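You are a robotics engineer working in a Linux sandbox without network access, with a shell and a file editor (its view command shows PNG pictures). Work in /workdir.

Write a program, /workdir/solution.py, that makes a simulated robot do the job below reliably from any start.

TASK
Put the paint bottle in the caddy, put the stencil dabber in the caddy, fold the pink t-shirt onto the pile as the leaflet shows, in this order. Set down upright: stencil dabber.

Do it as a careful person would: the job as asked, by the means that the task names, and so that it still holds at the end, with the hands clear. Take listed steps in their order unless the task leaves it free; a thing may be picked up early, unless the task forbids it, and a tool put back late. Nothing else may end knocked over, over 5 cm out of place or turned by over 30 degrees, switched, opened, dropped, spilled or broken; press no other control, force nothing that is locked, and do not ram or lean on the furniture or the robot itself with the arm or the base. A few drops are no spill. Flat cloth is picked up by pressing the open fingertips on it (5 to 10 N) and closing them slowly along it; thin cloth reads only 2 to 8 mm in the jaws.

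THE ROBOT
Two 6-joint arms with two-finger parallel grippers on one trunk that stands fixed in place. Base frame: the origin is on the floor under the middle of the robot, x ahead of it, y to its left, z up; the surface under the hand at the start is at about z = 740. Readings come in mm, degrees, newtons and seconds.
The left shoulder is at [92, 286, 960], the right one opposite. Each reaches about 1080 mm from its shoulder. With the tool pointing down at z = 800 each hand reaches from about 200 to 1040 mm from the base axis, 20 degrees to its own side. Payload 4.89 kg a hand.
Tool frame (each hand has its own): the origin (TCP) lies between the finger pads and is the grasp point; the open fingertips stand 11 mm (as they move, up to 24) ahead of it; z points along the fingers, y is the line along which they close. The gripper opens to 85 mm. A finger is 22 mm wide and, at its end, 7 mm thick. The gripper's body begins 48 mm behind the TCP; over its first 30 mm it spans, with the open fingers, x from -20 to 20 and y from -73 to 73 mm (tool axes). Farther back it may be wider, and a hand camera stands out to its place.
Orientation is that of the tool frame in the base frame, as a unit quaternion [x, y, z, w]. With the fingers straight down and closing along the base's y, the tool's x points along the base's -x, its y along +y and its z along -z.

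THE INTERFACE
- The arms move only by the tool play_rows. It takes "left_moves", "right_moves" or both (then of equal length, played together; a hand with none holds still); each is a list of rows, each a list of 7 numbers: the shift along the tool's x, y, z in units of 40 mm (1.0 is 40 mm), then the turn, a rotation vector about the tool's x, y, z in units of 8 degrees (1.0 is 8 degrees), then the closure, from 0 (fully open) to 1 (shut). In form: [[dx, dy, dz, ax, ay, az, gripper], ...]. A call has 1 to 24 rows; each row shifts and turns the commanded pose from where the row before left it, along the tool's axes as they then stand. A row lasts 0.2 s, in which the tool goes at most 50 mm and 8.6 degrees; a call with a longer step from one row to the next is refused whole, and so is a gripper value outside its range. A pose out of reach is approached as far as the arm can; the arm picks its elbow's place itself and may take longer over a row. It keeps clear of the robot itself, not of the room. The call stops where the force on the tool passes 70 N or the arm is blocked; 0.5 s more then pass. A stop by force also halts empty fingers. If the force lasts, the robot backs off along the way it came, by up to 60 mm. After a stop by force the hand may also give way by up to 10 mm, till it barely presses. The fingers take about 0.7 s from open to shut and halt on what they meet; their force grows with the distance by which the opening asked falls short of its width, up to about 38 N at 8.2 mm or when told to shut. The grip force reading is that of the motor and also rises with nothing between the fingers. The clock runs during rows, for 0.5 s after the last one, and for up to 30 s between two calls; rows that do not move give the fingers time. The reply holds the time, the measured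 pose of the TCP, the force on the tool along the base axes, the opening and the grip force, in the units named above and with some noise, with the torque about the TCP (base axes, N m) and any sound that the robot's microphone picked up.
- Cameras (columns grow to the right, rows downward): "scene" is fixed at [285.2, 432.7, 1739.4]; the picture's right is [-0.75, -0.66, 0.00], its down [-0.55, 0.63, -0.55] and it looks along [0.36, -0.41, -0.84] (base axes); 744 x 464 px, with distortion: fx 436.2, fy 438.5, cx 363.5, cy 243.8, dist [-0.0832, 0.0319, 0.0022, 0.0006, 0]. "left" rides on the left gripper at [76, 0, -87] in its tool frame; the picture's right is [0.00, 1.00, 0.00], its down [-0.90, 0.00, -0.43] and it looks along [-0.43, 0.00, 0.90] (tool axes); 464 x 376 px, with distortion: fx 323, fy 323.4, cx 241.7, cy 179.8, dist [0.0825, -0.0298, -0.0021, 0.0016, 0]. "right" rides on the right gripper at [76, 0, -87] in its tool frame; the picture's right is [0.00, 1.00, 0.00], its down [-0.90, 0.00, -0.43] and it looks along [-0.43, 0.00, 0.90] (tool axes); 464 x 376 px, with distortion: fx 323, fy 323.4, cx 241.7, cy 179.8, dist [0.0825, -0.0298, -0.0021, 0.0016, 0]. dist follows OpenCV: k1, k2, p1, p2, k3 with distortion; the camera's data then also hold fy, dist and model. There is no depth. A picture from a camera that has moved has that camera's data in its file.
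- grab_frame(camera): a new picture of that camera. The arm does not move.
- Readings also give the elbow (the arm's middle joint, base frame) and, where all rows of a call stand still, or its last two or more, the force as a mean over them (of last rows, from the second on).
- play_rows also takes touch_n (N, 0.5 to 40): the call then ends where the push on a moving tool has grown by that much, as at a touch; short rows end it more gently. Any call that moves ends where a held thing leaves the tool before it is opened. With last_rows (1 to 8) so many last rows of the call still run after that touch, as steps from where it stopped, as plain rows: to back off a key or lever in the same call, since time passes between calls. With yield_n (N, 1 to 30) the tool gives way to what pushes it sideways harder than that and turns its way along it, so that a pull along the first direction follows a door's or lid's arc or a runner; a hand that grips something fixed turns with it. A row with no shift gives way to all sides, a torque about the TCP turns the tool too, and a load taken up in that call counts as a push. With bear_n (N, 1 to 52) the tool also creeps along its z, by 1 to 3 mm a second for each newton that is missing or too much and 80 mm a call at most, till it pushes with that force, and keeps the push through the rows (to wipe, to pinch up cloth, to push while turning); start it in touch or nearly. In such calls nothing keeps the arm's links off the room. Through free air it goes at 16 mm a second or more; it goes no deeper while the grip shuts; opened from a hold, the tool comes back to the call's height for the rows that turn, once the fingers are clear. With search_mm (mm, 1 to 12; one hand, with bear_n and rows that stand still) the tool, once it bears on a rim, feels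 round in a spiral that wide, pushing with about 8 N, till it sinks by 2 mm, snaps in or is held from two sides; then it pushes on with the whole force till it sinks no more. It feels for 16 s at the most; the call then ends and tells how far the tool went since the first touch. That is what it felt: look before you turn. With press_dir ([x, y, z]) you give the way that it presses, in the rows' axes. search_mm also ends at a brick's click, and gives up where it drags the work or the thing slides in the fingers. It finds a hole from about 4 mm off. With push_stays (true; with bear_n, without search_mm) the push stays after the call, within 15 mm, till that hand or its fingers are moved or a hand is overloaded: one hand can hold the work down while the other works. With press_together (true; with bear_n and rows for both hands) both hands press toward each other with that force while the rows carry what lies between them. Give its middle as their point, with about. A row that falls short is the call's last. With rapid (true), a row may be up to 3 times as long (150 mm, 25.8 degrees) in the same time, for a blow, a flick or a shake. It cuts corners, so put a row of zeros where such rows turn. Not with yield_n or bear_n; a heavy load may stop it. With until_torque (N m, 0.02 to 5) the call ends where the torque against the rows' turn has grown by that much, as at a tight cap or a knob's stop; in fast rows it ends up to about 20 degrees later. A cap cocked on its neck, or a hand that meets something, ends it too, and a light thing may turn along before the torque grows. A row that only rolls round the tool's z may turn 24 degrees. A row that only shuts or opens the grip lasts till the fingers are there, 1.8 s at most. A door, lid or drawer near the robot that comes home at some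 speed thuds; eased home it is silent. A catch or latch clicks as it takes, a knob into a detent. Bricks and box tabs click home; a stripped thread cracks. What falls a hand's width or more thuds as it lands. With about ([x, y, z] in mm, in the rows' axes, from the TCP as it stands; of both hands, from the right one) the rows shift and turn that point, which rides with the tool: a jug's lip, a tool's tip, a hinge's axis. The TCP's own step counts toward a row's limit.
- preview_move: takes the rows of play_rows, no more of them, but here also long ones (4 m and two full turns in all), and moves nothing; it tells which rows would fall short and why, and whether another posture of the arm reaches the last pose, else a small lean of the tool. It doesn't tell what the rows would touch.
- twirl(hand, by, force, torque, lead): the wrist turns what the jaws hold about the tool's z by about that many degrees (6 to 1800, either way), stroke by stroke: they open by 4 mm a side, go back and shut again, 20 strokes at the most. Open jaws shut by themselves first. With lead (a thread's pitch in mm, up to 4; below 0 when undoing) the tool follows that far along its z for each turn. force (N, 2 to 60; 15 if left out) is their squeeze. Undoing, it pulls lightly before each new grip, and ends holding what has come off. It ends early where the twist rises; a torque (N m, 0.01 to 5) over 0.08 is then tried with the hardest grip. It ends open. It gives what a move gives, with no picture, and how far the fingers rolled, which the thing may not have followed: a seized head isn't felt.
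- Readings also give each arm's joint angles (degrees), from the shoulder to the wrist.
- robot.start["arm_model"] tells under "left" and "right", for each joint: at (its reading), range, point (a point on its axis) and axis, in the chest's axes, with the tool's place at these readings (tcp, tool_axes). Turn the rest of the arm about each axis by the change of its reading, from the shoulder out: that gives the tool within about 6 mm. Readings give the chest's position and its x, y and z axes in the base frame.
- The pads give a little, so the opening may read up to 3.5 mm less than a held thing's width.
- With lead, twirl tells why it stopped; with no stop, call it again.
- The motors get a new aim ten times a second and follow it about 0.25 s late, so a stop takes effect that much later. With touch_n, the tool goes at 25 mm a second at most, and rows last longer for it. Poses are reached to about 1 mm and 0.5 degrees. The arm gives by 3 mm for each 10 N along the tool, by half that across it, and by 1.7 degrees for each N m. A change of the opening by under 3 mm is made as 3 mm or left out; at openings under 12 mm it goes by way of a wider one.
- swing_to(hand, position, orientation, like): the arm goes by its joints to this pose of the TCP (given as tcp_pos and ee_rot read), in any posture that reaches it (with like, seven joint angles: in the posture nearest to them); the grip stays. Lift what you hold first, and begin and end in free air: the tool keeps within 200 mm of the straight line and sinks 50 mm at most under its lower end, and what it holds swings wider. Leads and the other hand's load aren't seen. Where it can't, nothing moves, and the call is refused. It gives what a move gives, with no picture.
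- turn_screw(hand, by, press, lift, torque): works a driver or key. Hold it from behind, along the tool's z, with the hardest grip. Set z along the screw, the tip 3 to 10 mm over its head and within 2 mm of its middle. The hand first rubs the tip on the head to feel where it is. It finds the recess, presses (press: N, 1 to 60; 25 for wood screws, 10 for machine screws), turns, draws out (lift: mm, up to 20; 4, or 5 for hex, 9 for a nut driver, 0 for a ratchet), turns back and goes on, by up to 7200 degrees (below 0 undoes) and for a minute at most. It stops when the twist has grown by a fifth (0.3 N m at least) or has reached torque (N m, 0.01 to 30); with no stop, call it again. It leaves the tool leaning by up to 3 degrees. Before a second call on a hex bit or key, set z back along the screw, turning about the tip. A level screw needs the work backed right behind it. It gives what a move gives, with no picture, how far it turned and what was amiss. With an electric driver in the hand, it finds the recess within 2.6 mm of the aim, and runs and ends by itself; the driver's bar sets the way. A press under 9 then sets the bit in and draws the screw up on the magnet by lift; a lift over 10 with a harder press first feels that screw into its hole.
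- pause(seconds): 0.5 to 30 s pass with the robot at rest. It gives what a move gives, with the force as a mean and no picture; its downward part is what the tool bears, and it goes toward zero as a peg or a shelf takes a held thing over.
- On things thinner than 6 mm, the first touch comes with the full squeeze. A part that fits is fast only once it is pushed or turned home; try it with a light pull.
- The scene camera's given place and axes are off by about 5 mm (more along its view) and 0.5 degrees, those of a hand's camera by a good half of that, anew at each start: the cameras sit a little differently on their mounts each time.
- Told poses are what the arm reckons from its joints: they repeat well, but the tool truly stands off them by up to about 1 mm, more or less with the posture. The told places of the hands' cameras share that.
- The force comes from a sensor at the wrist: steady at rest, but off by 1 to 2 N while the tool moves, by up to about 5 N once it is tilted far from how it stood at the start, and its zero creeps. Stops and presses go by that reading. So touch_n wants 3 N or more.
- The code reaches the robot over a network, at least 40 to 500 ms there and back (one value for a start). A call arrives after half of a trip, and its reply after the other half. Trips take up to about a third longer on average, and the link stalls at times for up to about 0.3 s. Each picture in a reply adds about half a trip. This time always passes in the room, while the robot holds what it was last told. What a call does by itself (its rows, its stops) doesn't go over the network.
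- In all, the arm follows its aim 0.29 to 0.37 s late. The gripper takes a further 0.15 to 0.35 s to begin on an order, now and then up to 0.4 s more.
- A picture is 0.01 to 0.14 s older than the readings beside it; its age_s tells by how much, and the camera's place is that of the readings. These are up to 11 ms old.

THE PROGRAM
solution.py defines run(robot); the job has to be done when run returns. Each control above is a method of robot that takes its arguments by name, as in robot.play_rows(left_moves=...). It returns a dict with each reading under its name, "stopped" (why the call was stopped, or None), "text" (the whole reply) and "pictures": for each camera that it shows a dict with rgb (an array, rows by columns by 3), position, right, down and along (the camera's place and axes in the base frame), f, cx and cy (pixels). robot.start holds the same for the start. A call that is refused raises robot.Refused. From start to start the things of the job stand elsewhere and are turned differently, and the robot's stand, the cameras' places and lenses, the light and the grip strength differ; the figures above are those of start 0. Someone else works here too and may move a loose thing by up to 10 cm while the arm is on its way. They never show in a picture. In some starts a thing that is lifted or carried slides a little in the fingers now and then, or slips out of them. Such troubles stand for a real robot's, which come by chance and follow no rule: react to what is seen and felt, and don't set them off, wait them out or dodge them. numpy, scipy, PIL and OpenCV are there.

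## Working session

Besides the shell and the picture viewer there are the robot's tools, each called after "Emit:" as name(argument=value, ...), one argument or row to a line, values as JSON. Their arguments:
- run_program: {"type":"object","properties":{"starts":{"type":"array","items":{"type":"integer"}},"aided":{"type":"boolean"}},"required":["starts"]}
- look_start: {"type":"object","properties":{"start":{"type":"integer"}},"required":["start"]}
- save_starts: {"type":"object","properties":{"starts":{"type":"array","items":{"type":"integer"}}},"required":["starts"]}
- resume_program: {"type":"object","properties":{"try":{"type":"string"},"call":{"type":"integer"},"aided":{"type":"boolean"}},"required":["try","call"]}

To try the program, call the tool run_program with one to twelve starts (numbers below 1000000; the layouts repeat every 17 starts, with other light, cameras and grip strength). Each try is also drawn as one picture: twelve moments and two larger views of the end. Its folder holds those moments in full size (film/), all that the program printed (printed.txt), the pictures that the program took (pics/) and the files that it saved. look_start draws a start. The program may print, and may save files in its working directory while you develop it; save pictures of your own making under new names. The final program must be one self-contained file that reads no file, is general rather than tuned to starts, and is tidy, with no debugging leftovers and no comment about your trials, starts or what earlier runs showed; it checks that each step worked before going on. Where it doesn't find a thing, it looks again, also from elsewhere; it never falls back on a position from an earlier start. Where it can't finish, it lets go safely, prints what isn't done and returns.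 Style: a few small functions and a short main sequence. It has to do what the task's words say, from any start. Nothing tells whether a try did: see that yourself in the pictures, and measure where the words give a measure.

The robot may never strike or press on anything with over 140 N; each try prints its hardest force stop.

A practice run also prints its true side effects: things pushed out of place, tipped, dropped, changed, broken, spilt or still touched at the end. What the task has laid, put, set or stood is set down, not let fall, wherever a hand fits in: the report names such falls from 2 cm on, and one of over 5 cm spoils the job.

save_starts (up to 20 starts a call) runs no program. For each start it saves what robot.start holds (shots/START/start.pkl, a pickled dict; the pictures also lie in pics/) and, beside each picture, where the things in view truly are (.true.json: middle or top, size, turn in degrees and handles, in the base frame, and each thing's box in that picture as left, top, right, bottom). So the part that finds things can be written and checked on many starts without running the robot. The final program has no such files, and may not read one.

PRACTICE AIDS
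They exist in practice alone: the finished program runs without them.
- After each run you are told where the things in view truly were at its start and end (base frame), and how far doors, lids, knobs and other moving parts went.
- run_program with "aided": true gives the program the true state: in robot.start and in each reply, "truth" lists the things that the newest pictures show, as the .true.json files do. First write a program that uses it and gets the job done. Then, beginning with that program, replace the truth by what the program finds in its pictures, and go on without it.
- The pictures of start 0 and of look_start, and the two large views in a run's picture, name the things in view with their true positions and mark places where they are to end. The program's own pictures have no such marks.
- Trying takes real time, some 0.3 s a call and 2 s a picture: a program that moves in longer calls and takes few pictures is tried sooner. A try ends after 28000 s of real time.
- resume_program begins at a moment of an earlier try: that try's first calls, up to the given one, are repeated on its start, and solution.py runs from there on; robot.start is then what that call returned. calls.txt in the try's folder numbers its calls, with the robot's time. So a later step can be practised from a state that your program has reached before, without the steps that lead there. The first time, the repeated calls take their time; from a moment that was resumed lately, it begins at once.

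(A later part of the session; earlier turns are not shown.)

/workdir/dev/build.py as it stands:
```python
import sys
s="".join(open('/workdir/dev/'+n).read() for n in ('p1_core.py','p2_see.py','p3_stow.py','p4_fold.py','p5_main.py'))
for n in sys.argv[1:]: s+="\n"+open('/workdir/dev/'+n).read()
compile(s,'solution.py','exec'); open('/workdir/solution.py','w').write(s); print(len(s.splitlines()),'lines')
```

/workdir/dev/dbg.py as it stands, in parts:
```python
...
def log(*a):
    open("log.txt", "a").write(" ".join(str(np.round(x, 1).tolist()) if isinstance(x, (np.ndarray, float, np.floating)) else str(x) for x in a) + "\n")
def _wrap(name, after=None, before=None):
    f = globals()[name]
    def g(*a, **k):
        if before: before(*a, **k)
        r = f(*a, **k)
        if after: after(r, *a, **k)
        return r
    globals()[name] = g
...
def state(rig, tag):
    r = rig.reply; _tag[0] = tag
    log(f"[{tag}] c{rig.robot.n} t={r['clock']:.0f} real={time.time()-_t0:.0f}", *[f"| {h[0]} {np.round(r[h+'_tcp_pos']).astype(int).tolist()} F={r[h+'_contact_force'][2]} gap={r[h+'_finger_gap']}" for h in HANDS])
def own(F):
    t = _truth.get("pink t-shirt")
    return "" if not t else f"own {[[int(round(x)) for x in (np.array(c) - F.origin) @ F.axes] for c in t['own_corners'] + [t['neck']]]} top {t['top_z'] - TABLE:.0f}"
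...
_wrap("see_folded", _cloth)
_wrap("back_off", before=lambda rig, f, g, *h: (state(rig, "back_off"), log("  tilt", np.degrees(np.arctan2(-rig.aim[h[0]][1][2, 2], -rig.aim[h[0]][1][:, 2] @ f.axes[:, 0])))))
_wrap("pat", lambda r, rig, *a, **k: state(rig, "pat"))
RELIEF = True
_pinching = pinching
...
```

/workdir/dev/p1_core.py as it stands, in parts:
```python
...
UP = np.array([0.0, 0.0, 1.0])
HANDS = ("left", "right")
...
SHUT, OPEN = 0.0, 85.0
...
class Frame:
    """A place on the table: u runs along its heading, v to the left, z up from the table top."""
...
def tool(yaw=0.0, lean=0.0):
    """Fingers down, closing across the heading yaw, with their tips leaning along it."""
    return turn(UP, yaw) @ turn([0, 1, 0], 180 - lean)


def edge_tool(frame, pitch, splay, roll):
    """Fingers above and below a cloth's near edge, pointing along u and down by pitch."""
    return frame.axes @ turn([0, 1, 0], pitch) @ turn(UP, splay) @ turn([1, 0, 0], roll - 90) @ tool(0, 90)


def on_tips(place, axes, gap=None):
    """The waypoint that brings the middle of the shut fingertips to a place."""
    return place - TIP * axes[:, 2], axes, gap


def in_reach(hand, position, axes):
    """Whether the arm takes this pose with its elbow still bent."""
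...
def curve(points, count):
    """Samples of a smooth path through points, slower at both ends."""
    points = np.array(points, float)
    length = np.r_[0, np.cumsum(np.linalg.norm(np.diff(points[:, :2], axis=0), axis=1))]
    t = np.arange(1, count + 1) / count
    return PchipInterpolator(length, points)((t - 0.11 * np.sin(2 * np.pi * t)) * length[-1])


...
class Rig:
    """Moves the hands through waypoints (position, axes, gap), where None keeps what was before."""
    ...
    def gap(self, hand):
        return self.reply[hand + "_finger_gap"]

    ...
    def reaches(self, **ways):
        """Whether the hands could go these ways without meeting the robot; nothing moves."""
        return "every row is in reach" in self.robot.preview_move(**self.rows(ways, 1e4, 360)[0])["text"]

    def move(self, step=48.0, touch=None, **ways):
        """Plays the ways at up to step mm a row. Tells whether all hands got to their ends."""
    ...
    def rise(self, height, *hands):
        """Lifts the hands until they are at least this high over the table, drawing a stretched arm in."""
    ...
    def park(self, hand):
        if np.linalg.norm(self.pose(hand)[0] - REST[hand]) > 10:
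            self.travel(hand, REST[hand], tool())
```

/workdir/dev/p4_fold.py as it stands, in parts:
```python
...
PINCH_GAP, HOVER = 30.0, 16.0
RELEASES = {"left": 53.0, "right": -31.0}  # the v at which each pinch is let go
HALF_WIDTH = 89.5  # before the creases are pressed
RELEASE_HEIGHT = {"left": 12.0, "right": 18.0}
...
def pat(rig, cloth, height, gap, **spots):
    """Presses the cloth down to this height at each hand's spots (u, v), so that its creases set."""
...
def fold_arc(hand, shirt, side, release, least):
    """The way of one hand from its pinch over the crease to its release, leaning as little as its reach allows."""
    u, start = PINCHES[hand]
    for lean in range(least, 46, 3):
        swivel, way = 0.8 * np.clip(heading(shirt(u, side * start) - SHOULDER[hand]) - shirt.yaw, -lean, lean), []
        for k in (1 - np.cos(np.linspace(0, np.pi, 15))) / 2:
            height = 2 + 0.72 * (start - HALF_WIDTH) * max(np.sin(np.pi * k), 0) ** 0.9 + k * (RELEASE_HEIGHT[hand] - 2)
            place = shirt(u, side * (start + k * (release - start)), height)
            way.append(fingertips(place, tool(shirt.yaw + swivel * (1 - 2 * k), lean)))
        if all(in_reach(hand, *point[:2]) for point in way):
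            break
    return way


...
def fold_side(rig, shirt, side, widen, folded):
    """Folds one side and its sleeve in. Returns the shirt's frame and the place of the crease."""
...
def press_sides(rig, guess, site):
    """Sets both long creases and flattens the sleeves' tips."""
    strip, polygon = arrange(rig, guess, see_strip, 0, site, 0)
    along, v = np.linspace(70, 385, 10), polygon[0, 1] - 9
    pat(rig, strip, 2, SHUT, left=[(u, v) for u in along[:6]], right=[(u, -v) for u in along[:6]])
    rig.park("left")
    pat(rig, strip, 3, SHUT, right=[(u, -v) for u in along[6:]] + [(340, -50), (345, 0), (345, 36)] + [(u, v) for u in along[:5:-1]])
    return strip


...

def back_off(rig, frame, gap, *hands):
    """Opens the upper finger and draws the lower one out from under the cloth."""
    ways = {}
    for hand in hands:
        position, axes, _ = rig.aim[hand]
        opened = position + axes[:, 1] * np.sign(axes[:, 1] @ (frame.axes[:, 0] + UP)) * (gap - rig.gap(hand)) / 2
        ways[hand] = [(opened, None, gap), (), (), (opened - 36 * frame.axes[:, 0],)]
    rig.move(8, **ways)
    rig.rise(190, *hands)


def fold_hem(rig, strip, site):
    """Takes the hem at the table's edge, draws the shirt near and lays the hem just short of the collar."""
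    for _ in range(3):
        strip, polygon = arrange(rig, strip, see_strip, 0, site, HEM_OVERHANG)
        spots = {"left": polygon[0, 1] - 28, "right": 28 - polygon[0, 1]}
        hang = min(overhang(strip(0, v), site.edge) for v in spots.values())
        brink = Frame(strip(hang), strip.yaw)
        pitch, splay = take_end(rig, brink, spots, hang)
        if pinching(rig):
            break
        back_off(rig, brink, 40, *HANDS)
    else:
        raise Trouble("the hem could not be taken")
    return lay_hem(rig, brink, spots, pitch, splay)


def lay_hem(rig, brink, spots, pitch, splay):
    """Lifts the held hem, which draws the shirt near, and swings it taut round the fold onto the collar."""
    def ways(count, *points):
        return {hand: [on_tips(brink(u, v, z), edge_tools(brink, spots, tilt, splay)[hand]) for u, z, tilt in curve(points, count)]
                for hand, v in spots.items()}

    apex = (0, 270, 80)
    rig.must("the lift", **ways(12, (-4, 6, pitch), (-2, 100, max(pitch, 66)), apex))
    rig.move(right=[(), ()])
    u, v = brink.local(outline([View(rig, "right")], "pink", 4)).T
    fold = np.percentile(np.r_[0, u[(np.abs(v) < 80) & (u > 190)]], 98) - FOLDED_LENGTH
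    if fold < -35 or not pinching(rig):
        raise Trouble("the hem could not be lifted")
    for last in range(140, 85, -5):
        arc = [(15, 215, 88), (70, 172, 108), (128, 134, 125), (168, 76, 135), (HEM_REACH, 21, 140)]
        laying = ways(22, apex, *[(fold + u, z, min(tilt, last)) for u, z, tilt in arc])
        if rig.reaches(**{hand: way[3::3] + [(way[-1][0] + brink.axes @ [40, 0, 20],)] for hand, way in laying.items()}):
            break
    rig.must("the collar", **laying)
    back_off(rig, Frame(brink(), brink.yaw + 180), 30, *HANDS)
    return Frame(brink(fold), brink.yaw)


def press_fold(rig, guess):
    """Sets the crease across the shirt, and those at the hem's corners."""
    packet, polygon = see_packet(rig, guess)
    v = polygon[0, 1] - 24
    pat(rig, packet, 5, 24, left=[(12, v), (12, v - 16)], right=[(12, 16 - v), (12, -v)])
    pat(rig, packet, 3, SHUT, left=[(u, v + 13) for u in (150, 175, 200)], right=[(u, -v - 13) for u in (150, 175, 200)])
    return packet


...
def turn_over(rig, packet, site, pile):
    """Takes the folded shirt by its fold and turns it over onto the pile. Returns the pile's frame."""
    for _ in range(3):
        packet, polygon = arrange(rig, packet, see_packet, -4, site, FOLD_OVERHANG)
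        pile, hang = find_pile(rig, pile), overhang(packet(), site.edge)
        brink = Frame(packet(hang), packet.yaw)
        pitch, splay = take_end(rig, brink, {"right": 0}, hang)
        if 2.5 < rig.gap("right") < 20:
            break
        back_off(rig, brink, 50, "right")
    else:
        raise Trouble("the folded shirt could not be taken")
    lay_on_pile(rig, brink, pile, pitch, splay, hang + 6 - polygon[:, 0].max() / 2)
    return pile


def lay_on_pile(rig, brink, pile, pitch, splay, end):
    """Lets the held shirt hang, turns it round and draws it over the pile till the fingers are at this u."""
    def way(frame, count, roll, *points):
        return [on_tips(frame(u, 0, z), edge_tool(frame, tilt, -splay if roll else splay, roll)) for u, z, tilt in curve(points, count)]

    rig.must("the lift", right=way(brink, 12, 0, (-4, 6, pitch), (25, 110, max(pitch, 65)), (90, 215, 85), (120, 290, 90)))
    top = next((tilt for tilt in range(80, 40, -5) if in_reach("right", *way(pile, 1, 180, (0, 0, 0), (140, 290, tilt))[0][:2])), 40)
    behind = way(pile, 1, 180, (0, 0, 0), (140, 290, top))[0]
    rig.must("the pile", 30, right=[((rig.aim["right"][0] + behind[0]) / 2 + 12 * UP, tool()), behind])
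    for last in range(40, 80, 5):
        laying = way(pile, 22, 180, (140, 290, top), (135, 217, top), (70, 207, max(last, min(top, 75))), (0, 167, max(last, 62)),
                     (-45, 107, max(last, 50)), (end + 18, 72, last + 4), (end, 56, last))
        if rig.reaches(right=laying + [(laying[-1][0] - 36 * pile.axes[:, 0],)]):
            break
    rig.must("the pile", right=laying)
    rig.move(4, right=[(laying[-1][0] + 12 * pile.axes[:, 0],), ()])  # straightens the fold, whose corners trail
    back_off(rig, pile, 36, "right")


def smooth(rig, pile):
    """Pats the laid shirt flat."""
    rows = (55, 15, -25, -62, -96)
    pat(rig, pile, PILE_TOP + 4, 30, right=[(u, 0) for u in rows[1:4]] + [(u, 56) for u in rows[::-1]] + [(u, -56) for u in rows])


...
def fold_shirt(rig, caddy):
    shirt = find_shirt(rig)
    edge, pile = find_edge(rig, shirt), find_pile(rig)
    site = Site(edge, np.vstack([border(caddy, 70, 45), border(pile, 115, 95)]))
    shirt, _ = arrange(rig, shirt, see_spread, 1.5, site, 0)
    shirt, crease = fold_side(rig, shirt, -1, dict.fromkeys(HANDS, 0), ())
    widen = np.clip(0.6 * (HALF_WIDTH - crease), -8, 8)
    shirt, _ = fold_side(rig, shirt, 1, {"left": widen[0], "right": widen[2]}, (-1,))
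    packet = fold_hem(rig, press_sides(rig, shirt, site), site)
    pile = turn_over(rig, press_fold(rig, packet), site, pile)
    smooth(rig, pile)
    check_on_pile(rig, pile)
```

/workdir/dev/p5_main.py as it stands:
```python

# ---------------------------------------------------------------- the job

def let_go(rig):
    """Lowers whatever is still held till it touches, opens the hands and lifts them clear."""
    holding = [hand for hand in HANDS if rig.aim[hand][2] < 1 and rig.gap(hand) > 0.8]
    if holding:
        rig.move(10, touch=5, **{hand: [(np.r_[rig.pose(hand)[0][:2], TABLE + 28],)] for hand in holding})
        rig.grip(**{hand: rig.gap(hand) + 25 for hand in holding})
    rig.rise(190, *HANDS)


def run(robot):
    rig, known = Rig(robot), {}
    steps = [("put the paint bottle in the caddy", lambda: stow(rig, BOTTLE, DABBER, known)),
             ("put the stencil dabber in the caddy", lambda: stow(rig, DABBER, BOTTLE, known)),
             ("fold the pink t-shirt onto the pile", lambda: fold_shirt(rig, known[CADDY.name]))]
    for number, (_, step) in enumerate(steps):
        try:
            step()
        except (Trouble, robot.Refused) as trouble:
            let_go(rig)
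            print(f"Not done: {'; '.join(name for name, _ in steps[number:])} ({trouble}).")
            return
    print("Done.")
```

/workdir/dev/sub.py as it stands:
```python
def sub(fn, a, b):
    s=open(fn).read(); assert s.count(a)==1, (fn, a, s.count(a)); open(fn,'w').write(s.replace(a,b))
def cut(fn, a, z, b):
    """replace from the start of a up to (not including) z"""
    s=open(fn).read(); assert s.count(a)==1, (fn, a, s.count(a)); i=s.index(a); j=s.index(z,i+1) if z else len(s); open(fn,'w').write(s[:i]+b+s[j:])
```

View /tmp/m.png

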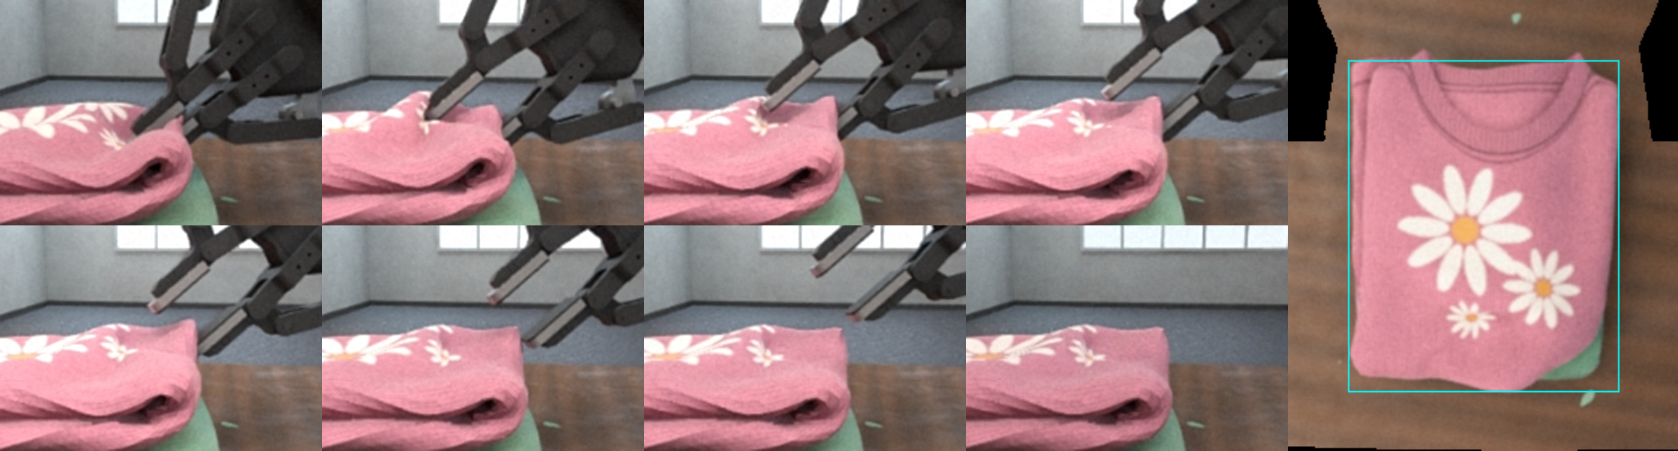

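```bash
cd /workdir/dev; python3 - <<'E'
from sub import *
f='p4_fold.py'
cut(f,'def back_off(','def fold_hem','''def back_off(rig, away, gap, *hands):
    """Opens the upper finger and draws the lower one out from under the cloth by this shift."""
    ways = {}
    for hand in hands:
        position, axes, _ = rig.aim[hand]
        opened = position + axes[:, 1] * np.sign(axes[:, 1] @ (36 * UP - away)) * (gap - rig.gap(hand)) / 2
        ways[hand] = [(opened, None, gap), (), (), (opened + away,)]
    rig.move(8, **ways)
    rig.rise(190, *hands)


''')
sub(f,'back_off(rig, brink, 40, *HANDS)','back_off(rig, brink(-36) - brink(), 40, *HANDS)')
sub(f,'back_off(rig, Frame(brink(), brink.yaw + 180), 30, *HANDS)','back_off(rig, brink(36) - brink(), 30, *HANDS)')
sub(f,'back_off(rig, brink, 50, "right")','back_off(rig, brink(-36) - brink(), 50, "right")')
cut(f,'def lay_on_pile(','def smooth','''def glide(rig, position, axes):
    """Takes the right hand to a pose without a jerk, so that what hangs from it does not swing."""
    start, first, _ = rig.aim["right"]
    spin = Rotation.from_matrix(axes @ first.T).as_rotvec()
    rig.must("the pile", right=[(start + k * (position - start), Rotation.from_rotvec(k * spin).as_matrix() @ first)
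                                for k, _ in curve([(0, 0), (1, 0)], 22)])


def lay_on_pile(rig, brink, pile, pitch, splay, end):
    """Lets the held shirt hang, turns it round and draws it over the pile till the fingers are at this u."""
    def way(frame, count, roll, *points):
        return [on_tips(frame(u, 0, z), edge_tool(frame, tilt, -splay if roll else splay, roll)) for u, z, tilt in curve(points, count)]

    rig.must("the lift", right=way(brink, 20, 0, (-4, 6, pitch), (25, 110, max(pitch, 65)), (90, 215, 85), (120, 275, 90)))
    top = next((tilt for tilt in range(85, 40, -5) if in_reach("right", *way(pile, 1, 180, (0, 0, 0), (160, 275, tilt))[0][:2])), 40)
    behind = way(pile, 1, 180, (0, 0, 0), (160, 275, top))[0]
    glide(rig, (rig.aim["right"][0] + behind[0]) / 2 + 12 * UP, tool())
    glide(rig, *behind[:2])
    for last in range(40, 80, 5):
        laying = way(pile, 22, 180, (160, 275, top), (152, 220, top), (70, 207, max(last, min(top, 75))), (0, 167, max(last, 62)),
                     (-47, 107, max(last, 50)), (end + 18, 72, last + 4), (end, 57, last))
        if rig.reaches(right=laying + [(laying[-1][0] + pile(-36, 0, 26) - pile(),)]):
            break
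    rig.must("the pile", right=laying)
    rig.move(4, right=[(laying[-1][0] + 12 * pile.axes[:, 0],), ()])  # straightens the fold, whose corners trail
    back_off(rig, pile(-36, 0, 26) - pile(), 26, "right")


''')
sub(f,'hang + 6 - polygon[:, 0].max() / 2','hang + 2 - polygon[:, 0].max() / 2')
sub(f,'RELEASES = {"left": 53.0, "right": -31.0}','RELEASES = {"left": 41.0, "right": -31.0}')
sub(f,'HALF_WIDTH = 89.5  # before the creases are pressed','HALF_WIDTH = {"left": 84.0, "right": 89.5}  # where the crease is to lie; the narrower hem stays hidden under the shoulders')
sub(f,'(start - HALF_WIDTH)','(start - HALF_WIDTH[hand])')
sub(f,'''    widen = np.clip(0.6 * (HALF_WIDTH - crease), -8, 8)
    shirt, _ = fold_side(rig, shirt, 1, {"left": widen[0], "right": widen[2]}, (-1,))
''','''    widen = {hand: np.clip(0.6 * (HALF_WIDTH[hand] - at), -8, 8) for hand, at in zip(HANDS, crease[::2])}
    shirt, _ = fold_side(rig, shirt, 1, widen, (-1,))
''')
sub(f,'''    along, v = np.linspace(70, 385, 10), polygon[0, 1] - 9
    pat(rig, strip, 2, SHUT, left=[(u, v) for u in along[:6]], right=[(u, -v) for u in along[:6]])
    rig.park("left")
    pat(rig, strip, 3, SHUT, right=[(u, -v) for u in along[6:]] + [(340, -50), (345, 0), (345, 36)] + [(u, v) for u in along[:5:-1]])
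''','''    left, right = ([(u, side * (polygon[0, 1] - 15 + u / 64)) for u in np.linspace(70, 385, 10)] for side in (1, -1))
    pat(rig, strip, 2, SHUT, left=left[:6], right=right[:6])
    rig.park("left")
    pat(rig, strip, 3, SHUT, right=right[6:] + [(340, -50), (345, 0), (345, 36)] + left[:5:-1])
''')
sub(f,'''{"left": polygon[0, 1] - 28, "right": 28 - polygon[0, 1]}''','''{"left": polygon[0, 1] - 31, "right": 31 - polygon[0, 1]}''')
sub(f,'left=[(u, v + 13) for u in (150, 175, 200)], right=[(u, -v - 13) for u in (150, 175, 200)]','left=[(u, v + 9) for u in (150, 175, 200)], right=[(u, -v - 9) for u in (150, 175, 200)]')
sub('dbg.py','''_wrap("back_off", before=lambda rig, f, g, *h: (state(rig, "back_off"), log("  tilt", np.degrees(np.arctan2(-rig.aim[h[0]][1][2, 2], -rig.aim[h[0]][1][:, 2] @ f.axes[:, 0])))))''',
'''_wrap("back_off", before=lambda rig, f, g, *h: (state(rig, "back_off"), log("  tilt", np.degrees(np.arcsin(min(1, -rig.aim[h[0]][1][2, 2]))))))''')
sub('dbg.py','RELIEF = True','RELIEF = False')
E
cat > v8.py <<'E'
_must = Rig.must; _pile = [None]; _brink = [None]
_wrap("find_pile", lambda r, rig, *a: _pile.__setitem__(0, r))
_wrap("lay_on_pile", before=lambda rig, b, *a: _brink.__setitem__(0, b))
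_g = [0]
def must(s, what, step=48.0, **ways):
    _must(s, what, step, **ways)
    if what == "the lift" and "left" not in ways: log("    H lift", own(_brink[0]))
    if what == "the pile":
        _g[0] += 1
        if _g[0] == 2: log("    H spun", own(_pile[0]))
Rig.must = must
E
python3 build.py dbg.py v8.py
```

```text
1119 lines
```

Emit:
run_program(
  starts=[5,11,15,1,9,3,7,6,8,13],
  aided=true,
)

```text
start 5: the program ran to its end; ended at 525 s after 253 calls; force stops 0; side effects: none; picture: runs/044_start5/film.png
truly, at the start (base frame, mm): paint bottle middle [565.0, 165.0, 782.0], turned -171.0 degrees; caddy top [704.0, 136.0, 744.0], turned 44.0 degrees; stencil dabber middle [630.0, -24.0, 768.0], turned -109.0 degrees; pink t-shirt middle [776.0, -230.0, 742.0], its own corners (two of the hem, then the upper outer ends) [[544.0, -397.0, 742.0], [545.0, -64.0, 742.0], [891.0, 22.0, 743.0], [891.0, -483.0, 743.0]], the middle of its top edge [979.0, -230.0, 742.0], 100% lying open; caddy middle [704.0, 136.0, 757.0], turned 44.0 degrees; folded green t-shirt middle [760.0, -617.0, 771.0], turned -69.0 degrees
truly, at the end (base frame, mm): paint bottle middle [681.0, 159.0, 786.0], turned 174.0 degrees; caddy top [704.0, 136.0, 744.0], turned 44.0 degrees; stencil dabber middle [724.0, 113.0, 772.0], turned -95.0 degrees; pink t-shirt middle [749.0, -618.0, 794.0], its own corners (two of the hem, then the upper outer ends) [[843.0, -546.0, 787.0], [860.0, -612.0, 791.0], [747.0, -552.0, 792.0], [798.0, -666.0, 802.0]], the middle of its top edge [853.0, -576.0, 786.0], 26% lying open; folded green t-shirt middle [760.0, -617.0, 771.0], turned -69.0 degrees; folded green t-shirt middle [762.0, -623.0, 750.0], turned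 -72.0 degrees
Done.

start 11: the program ran to its end; ended at 390 s after 234 calls; force stops 0; side effects: none; picture: runs/044_start11/film.png
truly, at the start (base frame, mm): paint bottle middle [556.0, 208.0, 782.0], turned -26.0 degrees; caddy top [812.0, 269.0, 744.0], turned 0.0 degrees; stencil dabber middle [709.0, 233.0, 768.0], turned 176.0 degrees; pink t-shirt middle [798.0, -126.0, 742.0], its own corners (two of the hem, then the upper outer ends) [[565.0, -291.0, 742.0], [568.0, 42.0, 742.0], [915.0, 125.0, 743.0], [911.0, -380.0, 743.0]], the middle of its top edge [1001.0, -128.0, 742.0], 100% lying open; caddy middle [812.0, 269.0, 757.0], turned 0.0 degrees
truly, at the end (base frame, mm): paint bottle middle [813.0, 301.0, 786.0], turned -11.0 degrees; caddy top [812.0, 269.0, 744.0], turned 0.0 degrees; stencil dabber middle [810.0, 239.0, 772.0], turned 163.0 degrees; pink t-shirt middle [665.0, -529.0, 794.0], its own corners (two of the hem, then the upper outer ends) [[751.0, -441.0, 790.0], [786.0, -531.0, 789.0], [676.0, -471.0, 803.0], [706.0, -583.0, 799.0]], the middle of its top edge [774.0, -497.0, 792.0], 26% lying open; folded green t-shirt middle [675.0, -524.0, 771.0], turned -74.0 degrees; folded green t-shirt middle [677.0, -527.0, 750.0], turned -77.0 degrees
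Done.

start 15: the program ran to its end; ended at 484 s after 265 calls; force stops 0; side effects: none; picture: runs/044_start15/film.png
truly, at the start (base frame, mm): paint bottle middle [683.0, 88.0, 782.0], turned 102.0 degrees; caddy top [881.0, 116.0, 744.0], turned -57.0 degrees; stencil dabber middle [548.0, 73.0, 768.0], turned 51.0 degrees; pink t-shirt middle [776.0, -230.0, 742.0], its own corners (two of the hem, then the upper outer ends) [[544.0, -397.0, 742.0], [545.0, -64.0, 742.0], [891.0, 22.0, 743.0], [891.0, -483.0, 743.0]], the middle of its top edge [979.0, -230.0, 742.0], 100% lying open; caddy middle [881.0, 116.0, 757.0], turned -57.0 degrees
truly, at the end (base frame, mm): paint bottle middle [907.0, 134.0, 786.0], turned 111.0 degrees; caddy top [881.0, 116.0, 744.0], turned -57.0 degrees; stencil dabber middle [855.0, 100.0, 772.0], turned 65.0 degrees; pink t-shirt middle [716.0, -674.0, 793.0], its own corners (two of the hem, then the upper outer ends) [[837.0, -653.0, 789.0], [813.0, -741.0, 788.0], [755.0, -622.0, 797.0], [731.0, -738.0, 795.0]], the middle of its top edge [824.0, -696.0, 786.0], 27% lying open
Done.

start 1: the program ran to its end; ended at 439 s after 271 calls; force stops 0; side effects: none; picture: runs/044_start1/film.png
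truly, at the start (base frame, mm): paint bottle middle [559.0, 314.0, 782.0], turned -149.0 degrees; caddy top [760.0, 255.0, 744.0], turned -87.0 degrees; stencil dabber middle [444.0, 212.0, 768.0], turned 11.0 degrees; pink t-shirt middle [654.0, -85.0, 742.0], its own corners (two of the hem, then the upper outer ends) [[418.0, -245.0, 742.0], [427.0, 88.0, 742.0], [776.0, 164.0, 743.0], [762.0, -341.0, 743.0]], the middle of its top edge [857.0, -91.0, 742.0], 100% lying open; caddy middle [760.0, 255.0, 757.0], turned -87.0 degrees; folded green t-shirt middle [578.0, -447.0, 771.0], turned -70.0 degrees
truly, at the end (base frame, mm): paint bottle middle [791.0, 257.0, 786.0], turned -149.0 degrees; caddy top [760.0, 255.0, 744.0], turned -87.0 degrees; stencil dabber middle [728.0, 253.0, 772.0], turned 26.0 degrees; pink t-shirt middle [563.0, -449.0, 794.0], its own corners (two of the hem, then the upper outer ends) [[656.0, -383.0, 791.0], [692.0, -453.0, 783.0], [570.0, -390.0, 791.0], [604.0, -505.0, 793.0]], the middle of its top edge [669.0, -414.0, 791.0], 26% lying open; folded green t-shirt middle [579.0, -447.0, 771.0], turned -70.0 degrees; folded green t-shirt middle [581.0, -453.0, 750.0], turned -73.0 degrees
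Done.

start 9: the program ran to its end; ended at 464 s after 250 calls; force stops 0; side effects: none; picture: runs/044_start9/film.png
truly, at the start (base frame, mm): paint bottle middle [610.0, 96.0, 782.0], turned -133.0 degrees; caddy top [734.0, 216.0, 744.0], turned -60.0 degrees; stencil dabber middle [546.0, 195.0, 768.0], turned -60.0 degrees; pink t-shirt middle [637.0, -120.0, 742.0], its own corners (two of the hem, then the upper outer ends) [[408.0, -290.0, 742.0], [403.0, 43.0, 742.0], [748.0, 134.0, 742.0], [755.0, -371.0, 743.0]], the middle of its top edge [840.0, -117.0, 742.0], 100% lying open; caddy middle [734.0, 216.0, 757.0], turned -60.0 degrees
truly, at the end (base frame, mm): paint bottle middle [758.0, 233.0, 786.0], turned -178.0 degrees; caddy top [734.0, 216.0, 744.0], turned -60.0 degrees; stencil dabber middle [705.0, 203.0, 772.0], turned -54.0 degrees; pink t-shirt middle [629.0, -521.0, 795.0], its own corners (two of the hem, then the upper outer ends) [[761.0, -476.0, 788.0], [725.0, -578.0, 797.0], [664.0, -468.0, 797.0], [639.0, -591.0, 795.0]], the middle of its top edge [737.0, -549.0, 789.0], 27% lying open; folded green t-shirt middle [640.0, -522.0, 771.0], turned -100.0 degrees; folded green t-shirt middle [637.0, -535.0, 750.0], turned -103.0 degrees
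Done.

start 3: the program ran to its end; ended at 410 s after 247 calls; force stops 0; side effects: none; picture: runs/044_start3/film.png
truly, at the start (base frame, mm): paint bottle middle [621.0, 167.0, 782.0], turned -135.0 degrees; caddy top [819.0, 219.0, 744.0], turned -90.0 degrees; stencil dabber middle [619.0, 52.0, 768.0], turned 122.0 degrees; pink t-shirt middle [806.0, -191.0, 742.0], its own corners (two of the hem, then the upper outer ends) [[578.0, -362.0, 742.0], [571.0, -29.0, 742.0], [916.0, 64.0, 743.0], [926.0, -441.0, 743.0]], the middle of its top edge [1009.0, -187.0, 742.0], 100% lying open; caddy middle [819.0, 219.0, 757.0], turned -90.0 degrees
truly, at the end (base frame, mm): paint bottle middle [850.0, 219.0, 786.0], turned -125.0 degrees; caddy top [819.0, 219.0, 744.0], turned -90.0 degrees; stencil dabber middle [788.0, 218.0, 772.0], turned 139.0 degrees; pink t-shirt middle [818.0, -626.0, 795.0], its own corners (two of the hem, then the upper outer ends) [[956.0, -643.0, 771.0], [908.0, -696.0, 798.0], [853.0, -575.0, 791.0], [811.0, -692.0, 795.0]], the middle of its top edge [918.0, -670.0, 797.0], 25% lying open; folded green t-shirt middle [823.0, -629.0, 771.0], turned -111.0 degrees; folded green t-shirt middle [817.0, -633.0, 750.0], turned -114.0 degrees
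Done.

start 7: the program ran to its end; ended at 438 s after 244 calls; force stops 0; side effects: none; picture: runs/044_start7/film.png
truly, at the start (base frame, mm): paint bottle middle [570.0, 210.0, 782.0], turned -40.0 degrees; caddy top [840.0, 239.0, 744.0], turned -105.0 degrees; stencil dabber middle [679.0, 189.0, 768.0], turned -140.0 degrees; pink t-shirt middle [754.0, -140.0, 742.0], its own corners (two of the hem, then the upper outer ends) [[530.0, -316.0, 742.0], [516.0, 17.0, 742.0], [856.0, 116.0, 744.0], [879.0, -387.0, 743.0]], the middle of its top edge [957.0, -131.0, 742.0], 100% lying open; caddy middle [840.0, 239.0, 757.0], turned -105.0 degrees
truly, at the end (base frame, mm): paint bottle middle [869.0, 231.0, 786.0], turned -30.0 degrees; caddy top [840.0, 239.0, 744.0], turned -105.0 degrees; stencil dabber middle [808.0, 248.0, 772.0], turned -171.0 degrees; pink t-shirt middle [736.0, -525.0, 794.0], its own corners (two of the hem, then the upper outer ends) [[846.0, -493.0, 791.0], [843.0, -560.0, 783.0], [766.0, -471.0, 792.0], [755.0, -582.0, 797.0]], the middle of its top edge [845.0, -536.0, 795.0], 26% lying open; folded green t-shirt middle [743.0, -524.0, 771.0], turned -92.0 degrees; folded green t-shirt middle [742.0, -535.0, 750.0], turned -95.0 degrees
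Done.

start 6: the program ran to its end; ended at 481 s after 270 calls; force stops 0; side effects: none; picture: runs/044_start6/film.png
truly, at the start (base frame, mm): paint bottle middle [443.0, 307.0, 782.0], turned 64.0 degrees; caddy top [613.0, 185.0, 744.0], turned -20.0 degrees; stencil dabber middle [474.0, 200.0, 768.0], turned 9.0 degrees; pink t-shirt middle [704.0, -145.0, 742.0], its own corners (two of the hem, then the upper outer ends) [[475.0, -314.0, 742.0], [471.0, 19.0, 742.0], [816.0, 109.0, 743.0], [822.0, -396.0, 743.0]], the middle of its top edge [907.0, -143.0, 742.0], 100% lying open; caddy middle [613.0, 185.0, 757.0], turned -20.0 degrees
truly, at the end (base frame, mm): paint bottle middle [625.0, 213.0, 786.0], turned 58.0 degrees; caddy top [613.0, 184.0, 744.0], turned -20.0 degrees; stencil dabber middle [601.0, 152.0, 772.0], turned 1.0 degrees; pink t-shirt middle [660.0, -559.0, 794.0], its own corners (two of the hem, then the upper outer ends) [[765.0, -514.0, 786.0], [770.0, -591.0, 792.0], [679.0, -507.0, 791.0], [693.0, -618.0, 795.0]], the middle of its top edge [773.0, -547.0, 787.0], 27% lying open; folded green t-shirt middle [674.0, -560.0, 771.0], turned -84.0 degrees; folded green t-shirt middle [676.0, -565.0, 750.0], turned -86.0 degrees; caddy middle [613.0, 184.0, 757.0], turned -20.0 degrees
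Done.

start 8: the program ran to its end; ended at 423 s after 245 calls; force stops 0; side effects: none; picture: runs/044_start8/film.png
truly, at the start (base frame, mm): paint bottle middle [735.0, 200.0, 782.0], turned -16.0 degrees; caddy top [854.0, 248.0, 744.0], turned -109.0 degrees; stencil dabber middle [746.0, 131.0, 768.0], turned 115.0 degrees; pink t-shirt middle [850.0, -121.0, 742.0], its own corners (two of the hem, then the upper outer ends) [[608.0, -271.0, 742.0], [630.0, 61.0, 742.0], [982.0, 123.0, 743.0], [947.0, -380.0, 743.0]], the middle of its top edge [1052.0, -134.0, 742.0], 100% lying open; caddy middle [854.0, 248.0, 757.0], turned -109.0 degrees
truly, at the end (base frame, mm): paint bottle middle [880.0, 238.0, 786.0], turned -64.0 degrees; caddy top [854.0, 248.0, 744.0], turned -109.0 degrees; stencil dabber middle [823.0, 258.0, 772.0], turned -147.0 degrees; pink t-shirt middle [800.0, -581.0, 794.0], its own corners (two of the hem, then the upper outer ends) [[886.0, -507.0, 790.0], [943.0, -602.0, 786.0], [803.0, -518.0, 793.0], [848.0, -630.0, 799.0]], the middle of its top edge [911.0, -556.0, 792.0], 27% lying open; folded green t-shirt middle [810.0, -580.0, 771.0], turned -72.0 degrees; folded green t-shirt middle [812.0, -584.0, 750.0], turned -75.0 degrees
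Done.

start 13: the program ran to its end; ended at 526 s after 258 calls; force stops 0; side effects: none; picture: runs/044_start13/film.png
truly, at the start (base frame, mm): paint bottle middle [736.0, 265.0, 782.0], turned 92.0 degrees; caddy top [638.0, 82.0, 744.0], turned -101.0 degrees; stencil dabber middle [507.0, 74.0, 768.0], turned 70.0 degrees; pink t-shirt middle [740.0, -184.0, 742.0], its own corners (two of the hem, then the upper outer ends) [[501.0, -339.0, 742.0], [517.0, -7.0, 742.0], [867.0, 62.0, 743.0], [842.0, -442.0, 743.0]], the middle of its top edge [943.0, -194.0, 742.0], 100% lying open; caddy middle [638.0, 82.0, 757.0], turned -101.0 degrees
truly, at the end (base frame, mm): paint bottle middle [668.0, 77.0, 786.0], turned 75.0 degrees; caddy top [638.0, 82.0, 744.0], turned -101.0 degrees; stencil dabber middle [606.0, 90.0, 772.0], turned 50.0 degrees; pink t-shirt middle [737.0, -563.0, 795.0], its own corners (two of the hem, then the upper outer ends) [[868.0, -504.0, 787.0], [840.0, -592.0, 796.0], [756.0, -503.0, 792.0], [763.0, -615.0, 799.0]], the middle of its top edge [850.0, -560.0, 803.0], 26% lying open; folded green t-shirt middle [747.0, -562.0, 771.0], turned -86.0 degrees; folded green t-shirt middle [749.0, -569.0, 750.0], turned -89.0 degrees
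Done.
```

```bash
cd /workdir; dev/H 044 1; for d in runs/044_start*; do grep "  cloth" $d/log.txt | tail -1 | sed 's/, /,/g; s/.*size//'; done
```

```text
1 lift[145,-15,94][121,21,96]n123 spun[153,18,91][143,-31,80]n175 
      centre [-6,0] yaw -1 size 231 177 range [[-121,108],[-89,89]] hem [97,33,51][106,-46,43] top 72
3 lift[169,-43,59][143,8,92]n136 spun[132,31,50][171,-10,86]n168 
      centre [5,-0] yaw -0 size 229 172 range [[-109,120],[-86,86]] hem [133,34,31][107,-32,58] top 73
5 lift[129,-22,90][127,20,96]n133 spun[144,23,89][167,-17,95]n155 
      centre [0,3] yaw 1 size 228 178 range [[-113,113],[-85,95]] hem [104,36,47][96,-32,51] top 71
6 lift[144,-21,92][120,19,100]n118 spun[146,22,88][174,-23,97]n185 
      centre [-3,-0] yaw 0 size 235 180 range [[-121,113],[-89,90]] hem [98,36,46][94,-41,52] top 73
7 lift[131,-23,91][130,17,89]n116 spun[157,20,87][106,-37,65]n189 
      centre [1,-3] yaw -0 size 228 181 range [[-112,115],[-93,87]] hem [104,36,51][103,-32,43] top 71
8 lift[129,-26,97][143,18,87]n136 spun[161,30,93][122,-42,67]n160 
      centre [0,-0] yaw 0 size 234 180 range [[-116,117],[-90,89]] hem [98,46,50][122,-62,46] top 71
9 lift[128,-35,83][121,25,95]n109 spun[120,79,73][172,-18,95]n187 
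      centre [1,-2] yaw -0 size 231 178 range [[-114,113],[-92,87]] hem [113,68,48][95,-39,57] top 70
11 lift[130,-37,95][146,5,95]n143 spun[162,28,90][149,-14,88]n149 
      centre [2,-3] yaw 1 size 231 178 range [[-113,118],[-93,86]] hem [98,58,50][106,-38,49] top 74
13 lift[134,-37,82][129,19,99]n124 spun[135,45,66][179,-17,100]n189 
      centre [2,2] yaw -0 size 236 177 range [[-115,120],[-86,91]] hem [128,49,47][93,-37,56] top 73
15 lift[121,-26,89][146,11,100]n130 spun[164,22,85][147,-22,92]n167 
      centre [0,1] yaw 2 size 229 185 range [[-113,115],[-89,94]] hem [105,51,49][102,-40,48] top 70
 222.4 185.6 own [[211,-22,5],[210,25,4],[125,-53,14],[122,59,8],[211,-6,2]] top 30
 223.0 191.3 own [[209,-27,5],[210,19,4],[124,-54,14],[120,61,7],[211,0,2]] top 26
 219.8 187.5 own [[209,-23,5],[209,21,4],[123,-55,14],[123,47,10],[210,-1,2]] top 26
 221.0 188.6 own [[212,-26,5],[207,25,4],[127,-53,14],[120,56,10],[209,-1,2]] top 27
 219.6 189.8 own [[209,-25,5],[215,26,4],[117,-61,16],[119,61,8],[210,2,2]] top 30
 218.2 185.7 own [[211,-26,4],[211,26,5],[119,-61,13],[118,53,12],[208,-4,2]] top 28
 224.0 188.0 own [[212,-22,4],[207,25,4],[126,-49,15],[124,56,6],[212,-2,2]] top 27
 221.6 188.4 own [[207,-25,5],[211,19,5],[124,-56,15],[120,52,11],[210,2,2]] top 29
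 224.3 186.9 own [[207,-27,5],[210,20,4],[120,-57,16],[128,61,8],[212,8,2]] top 28
 221.9 186.6 own [[206,-23,4],[210,27,4],[126,-60,13],[119,61,9],[211,4,2]] top 25
```

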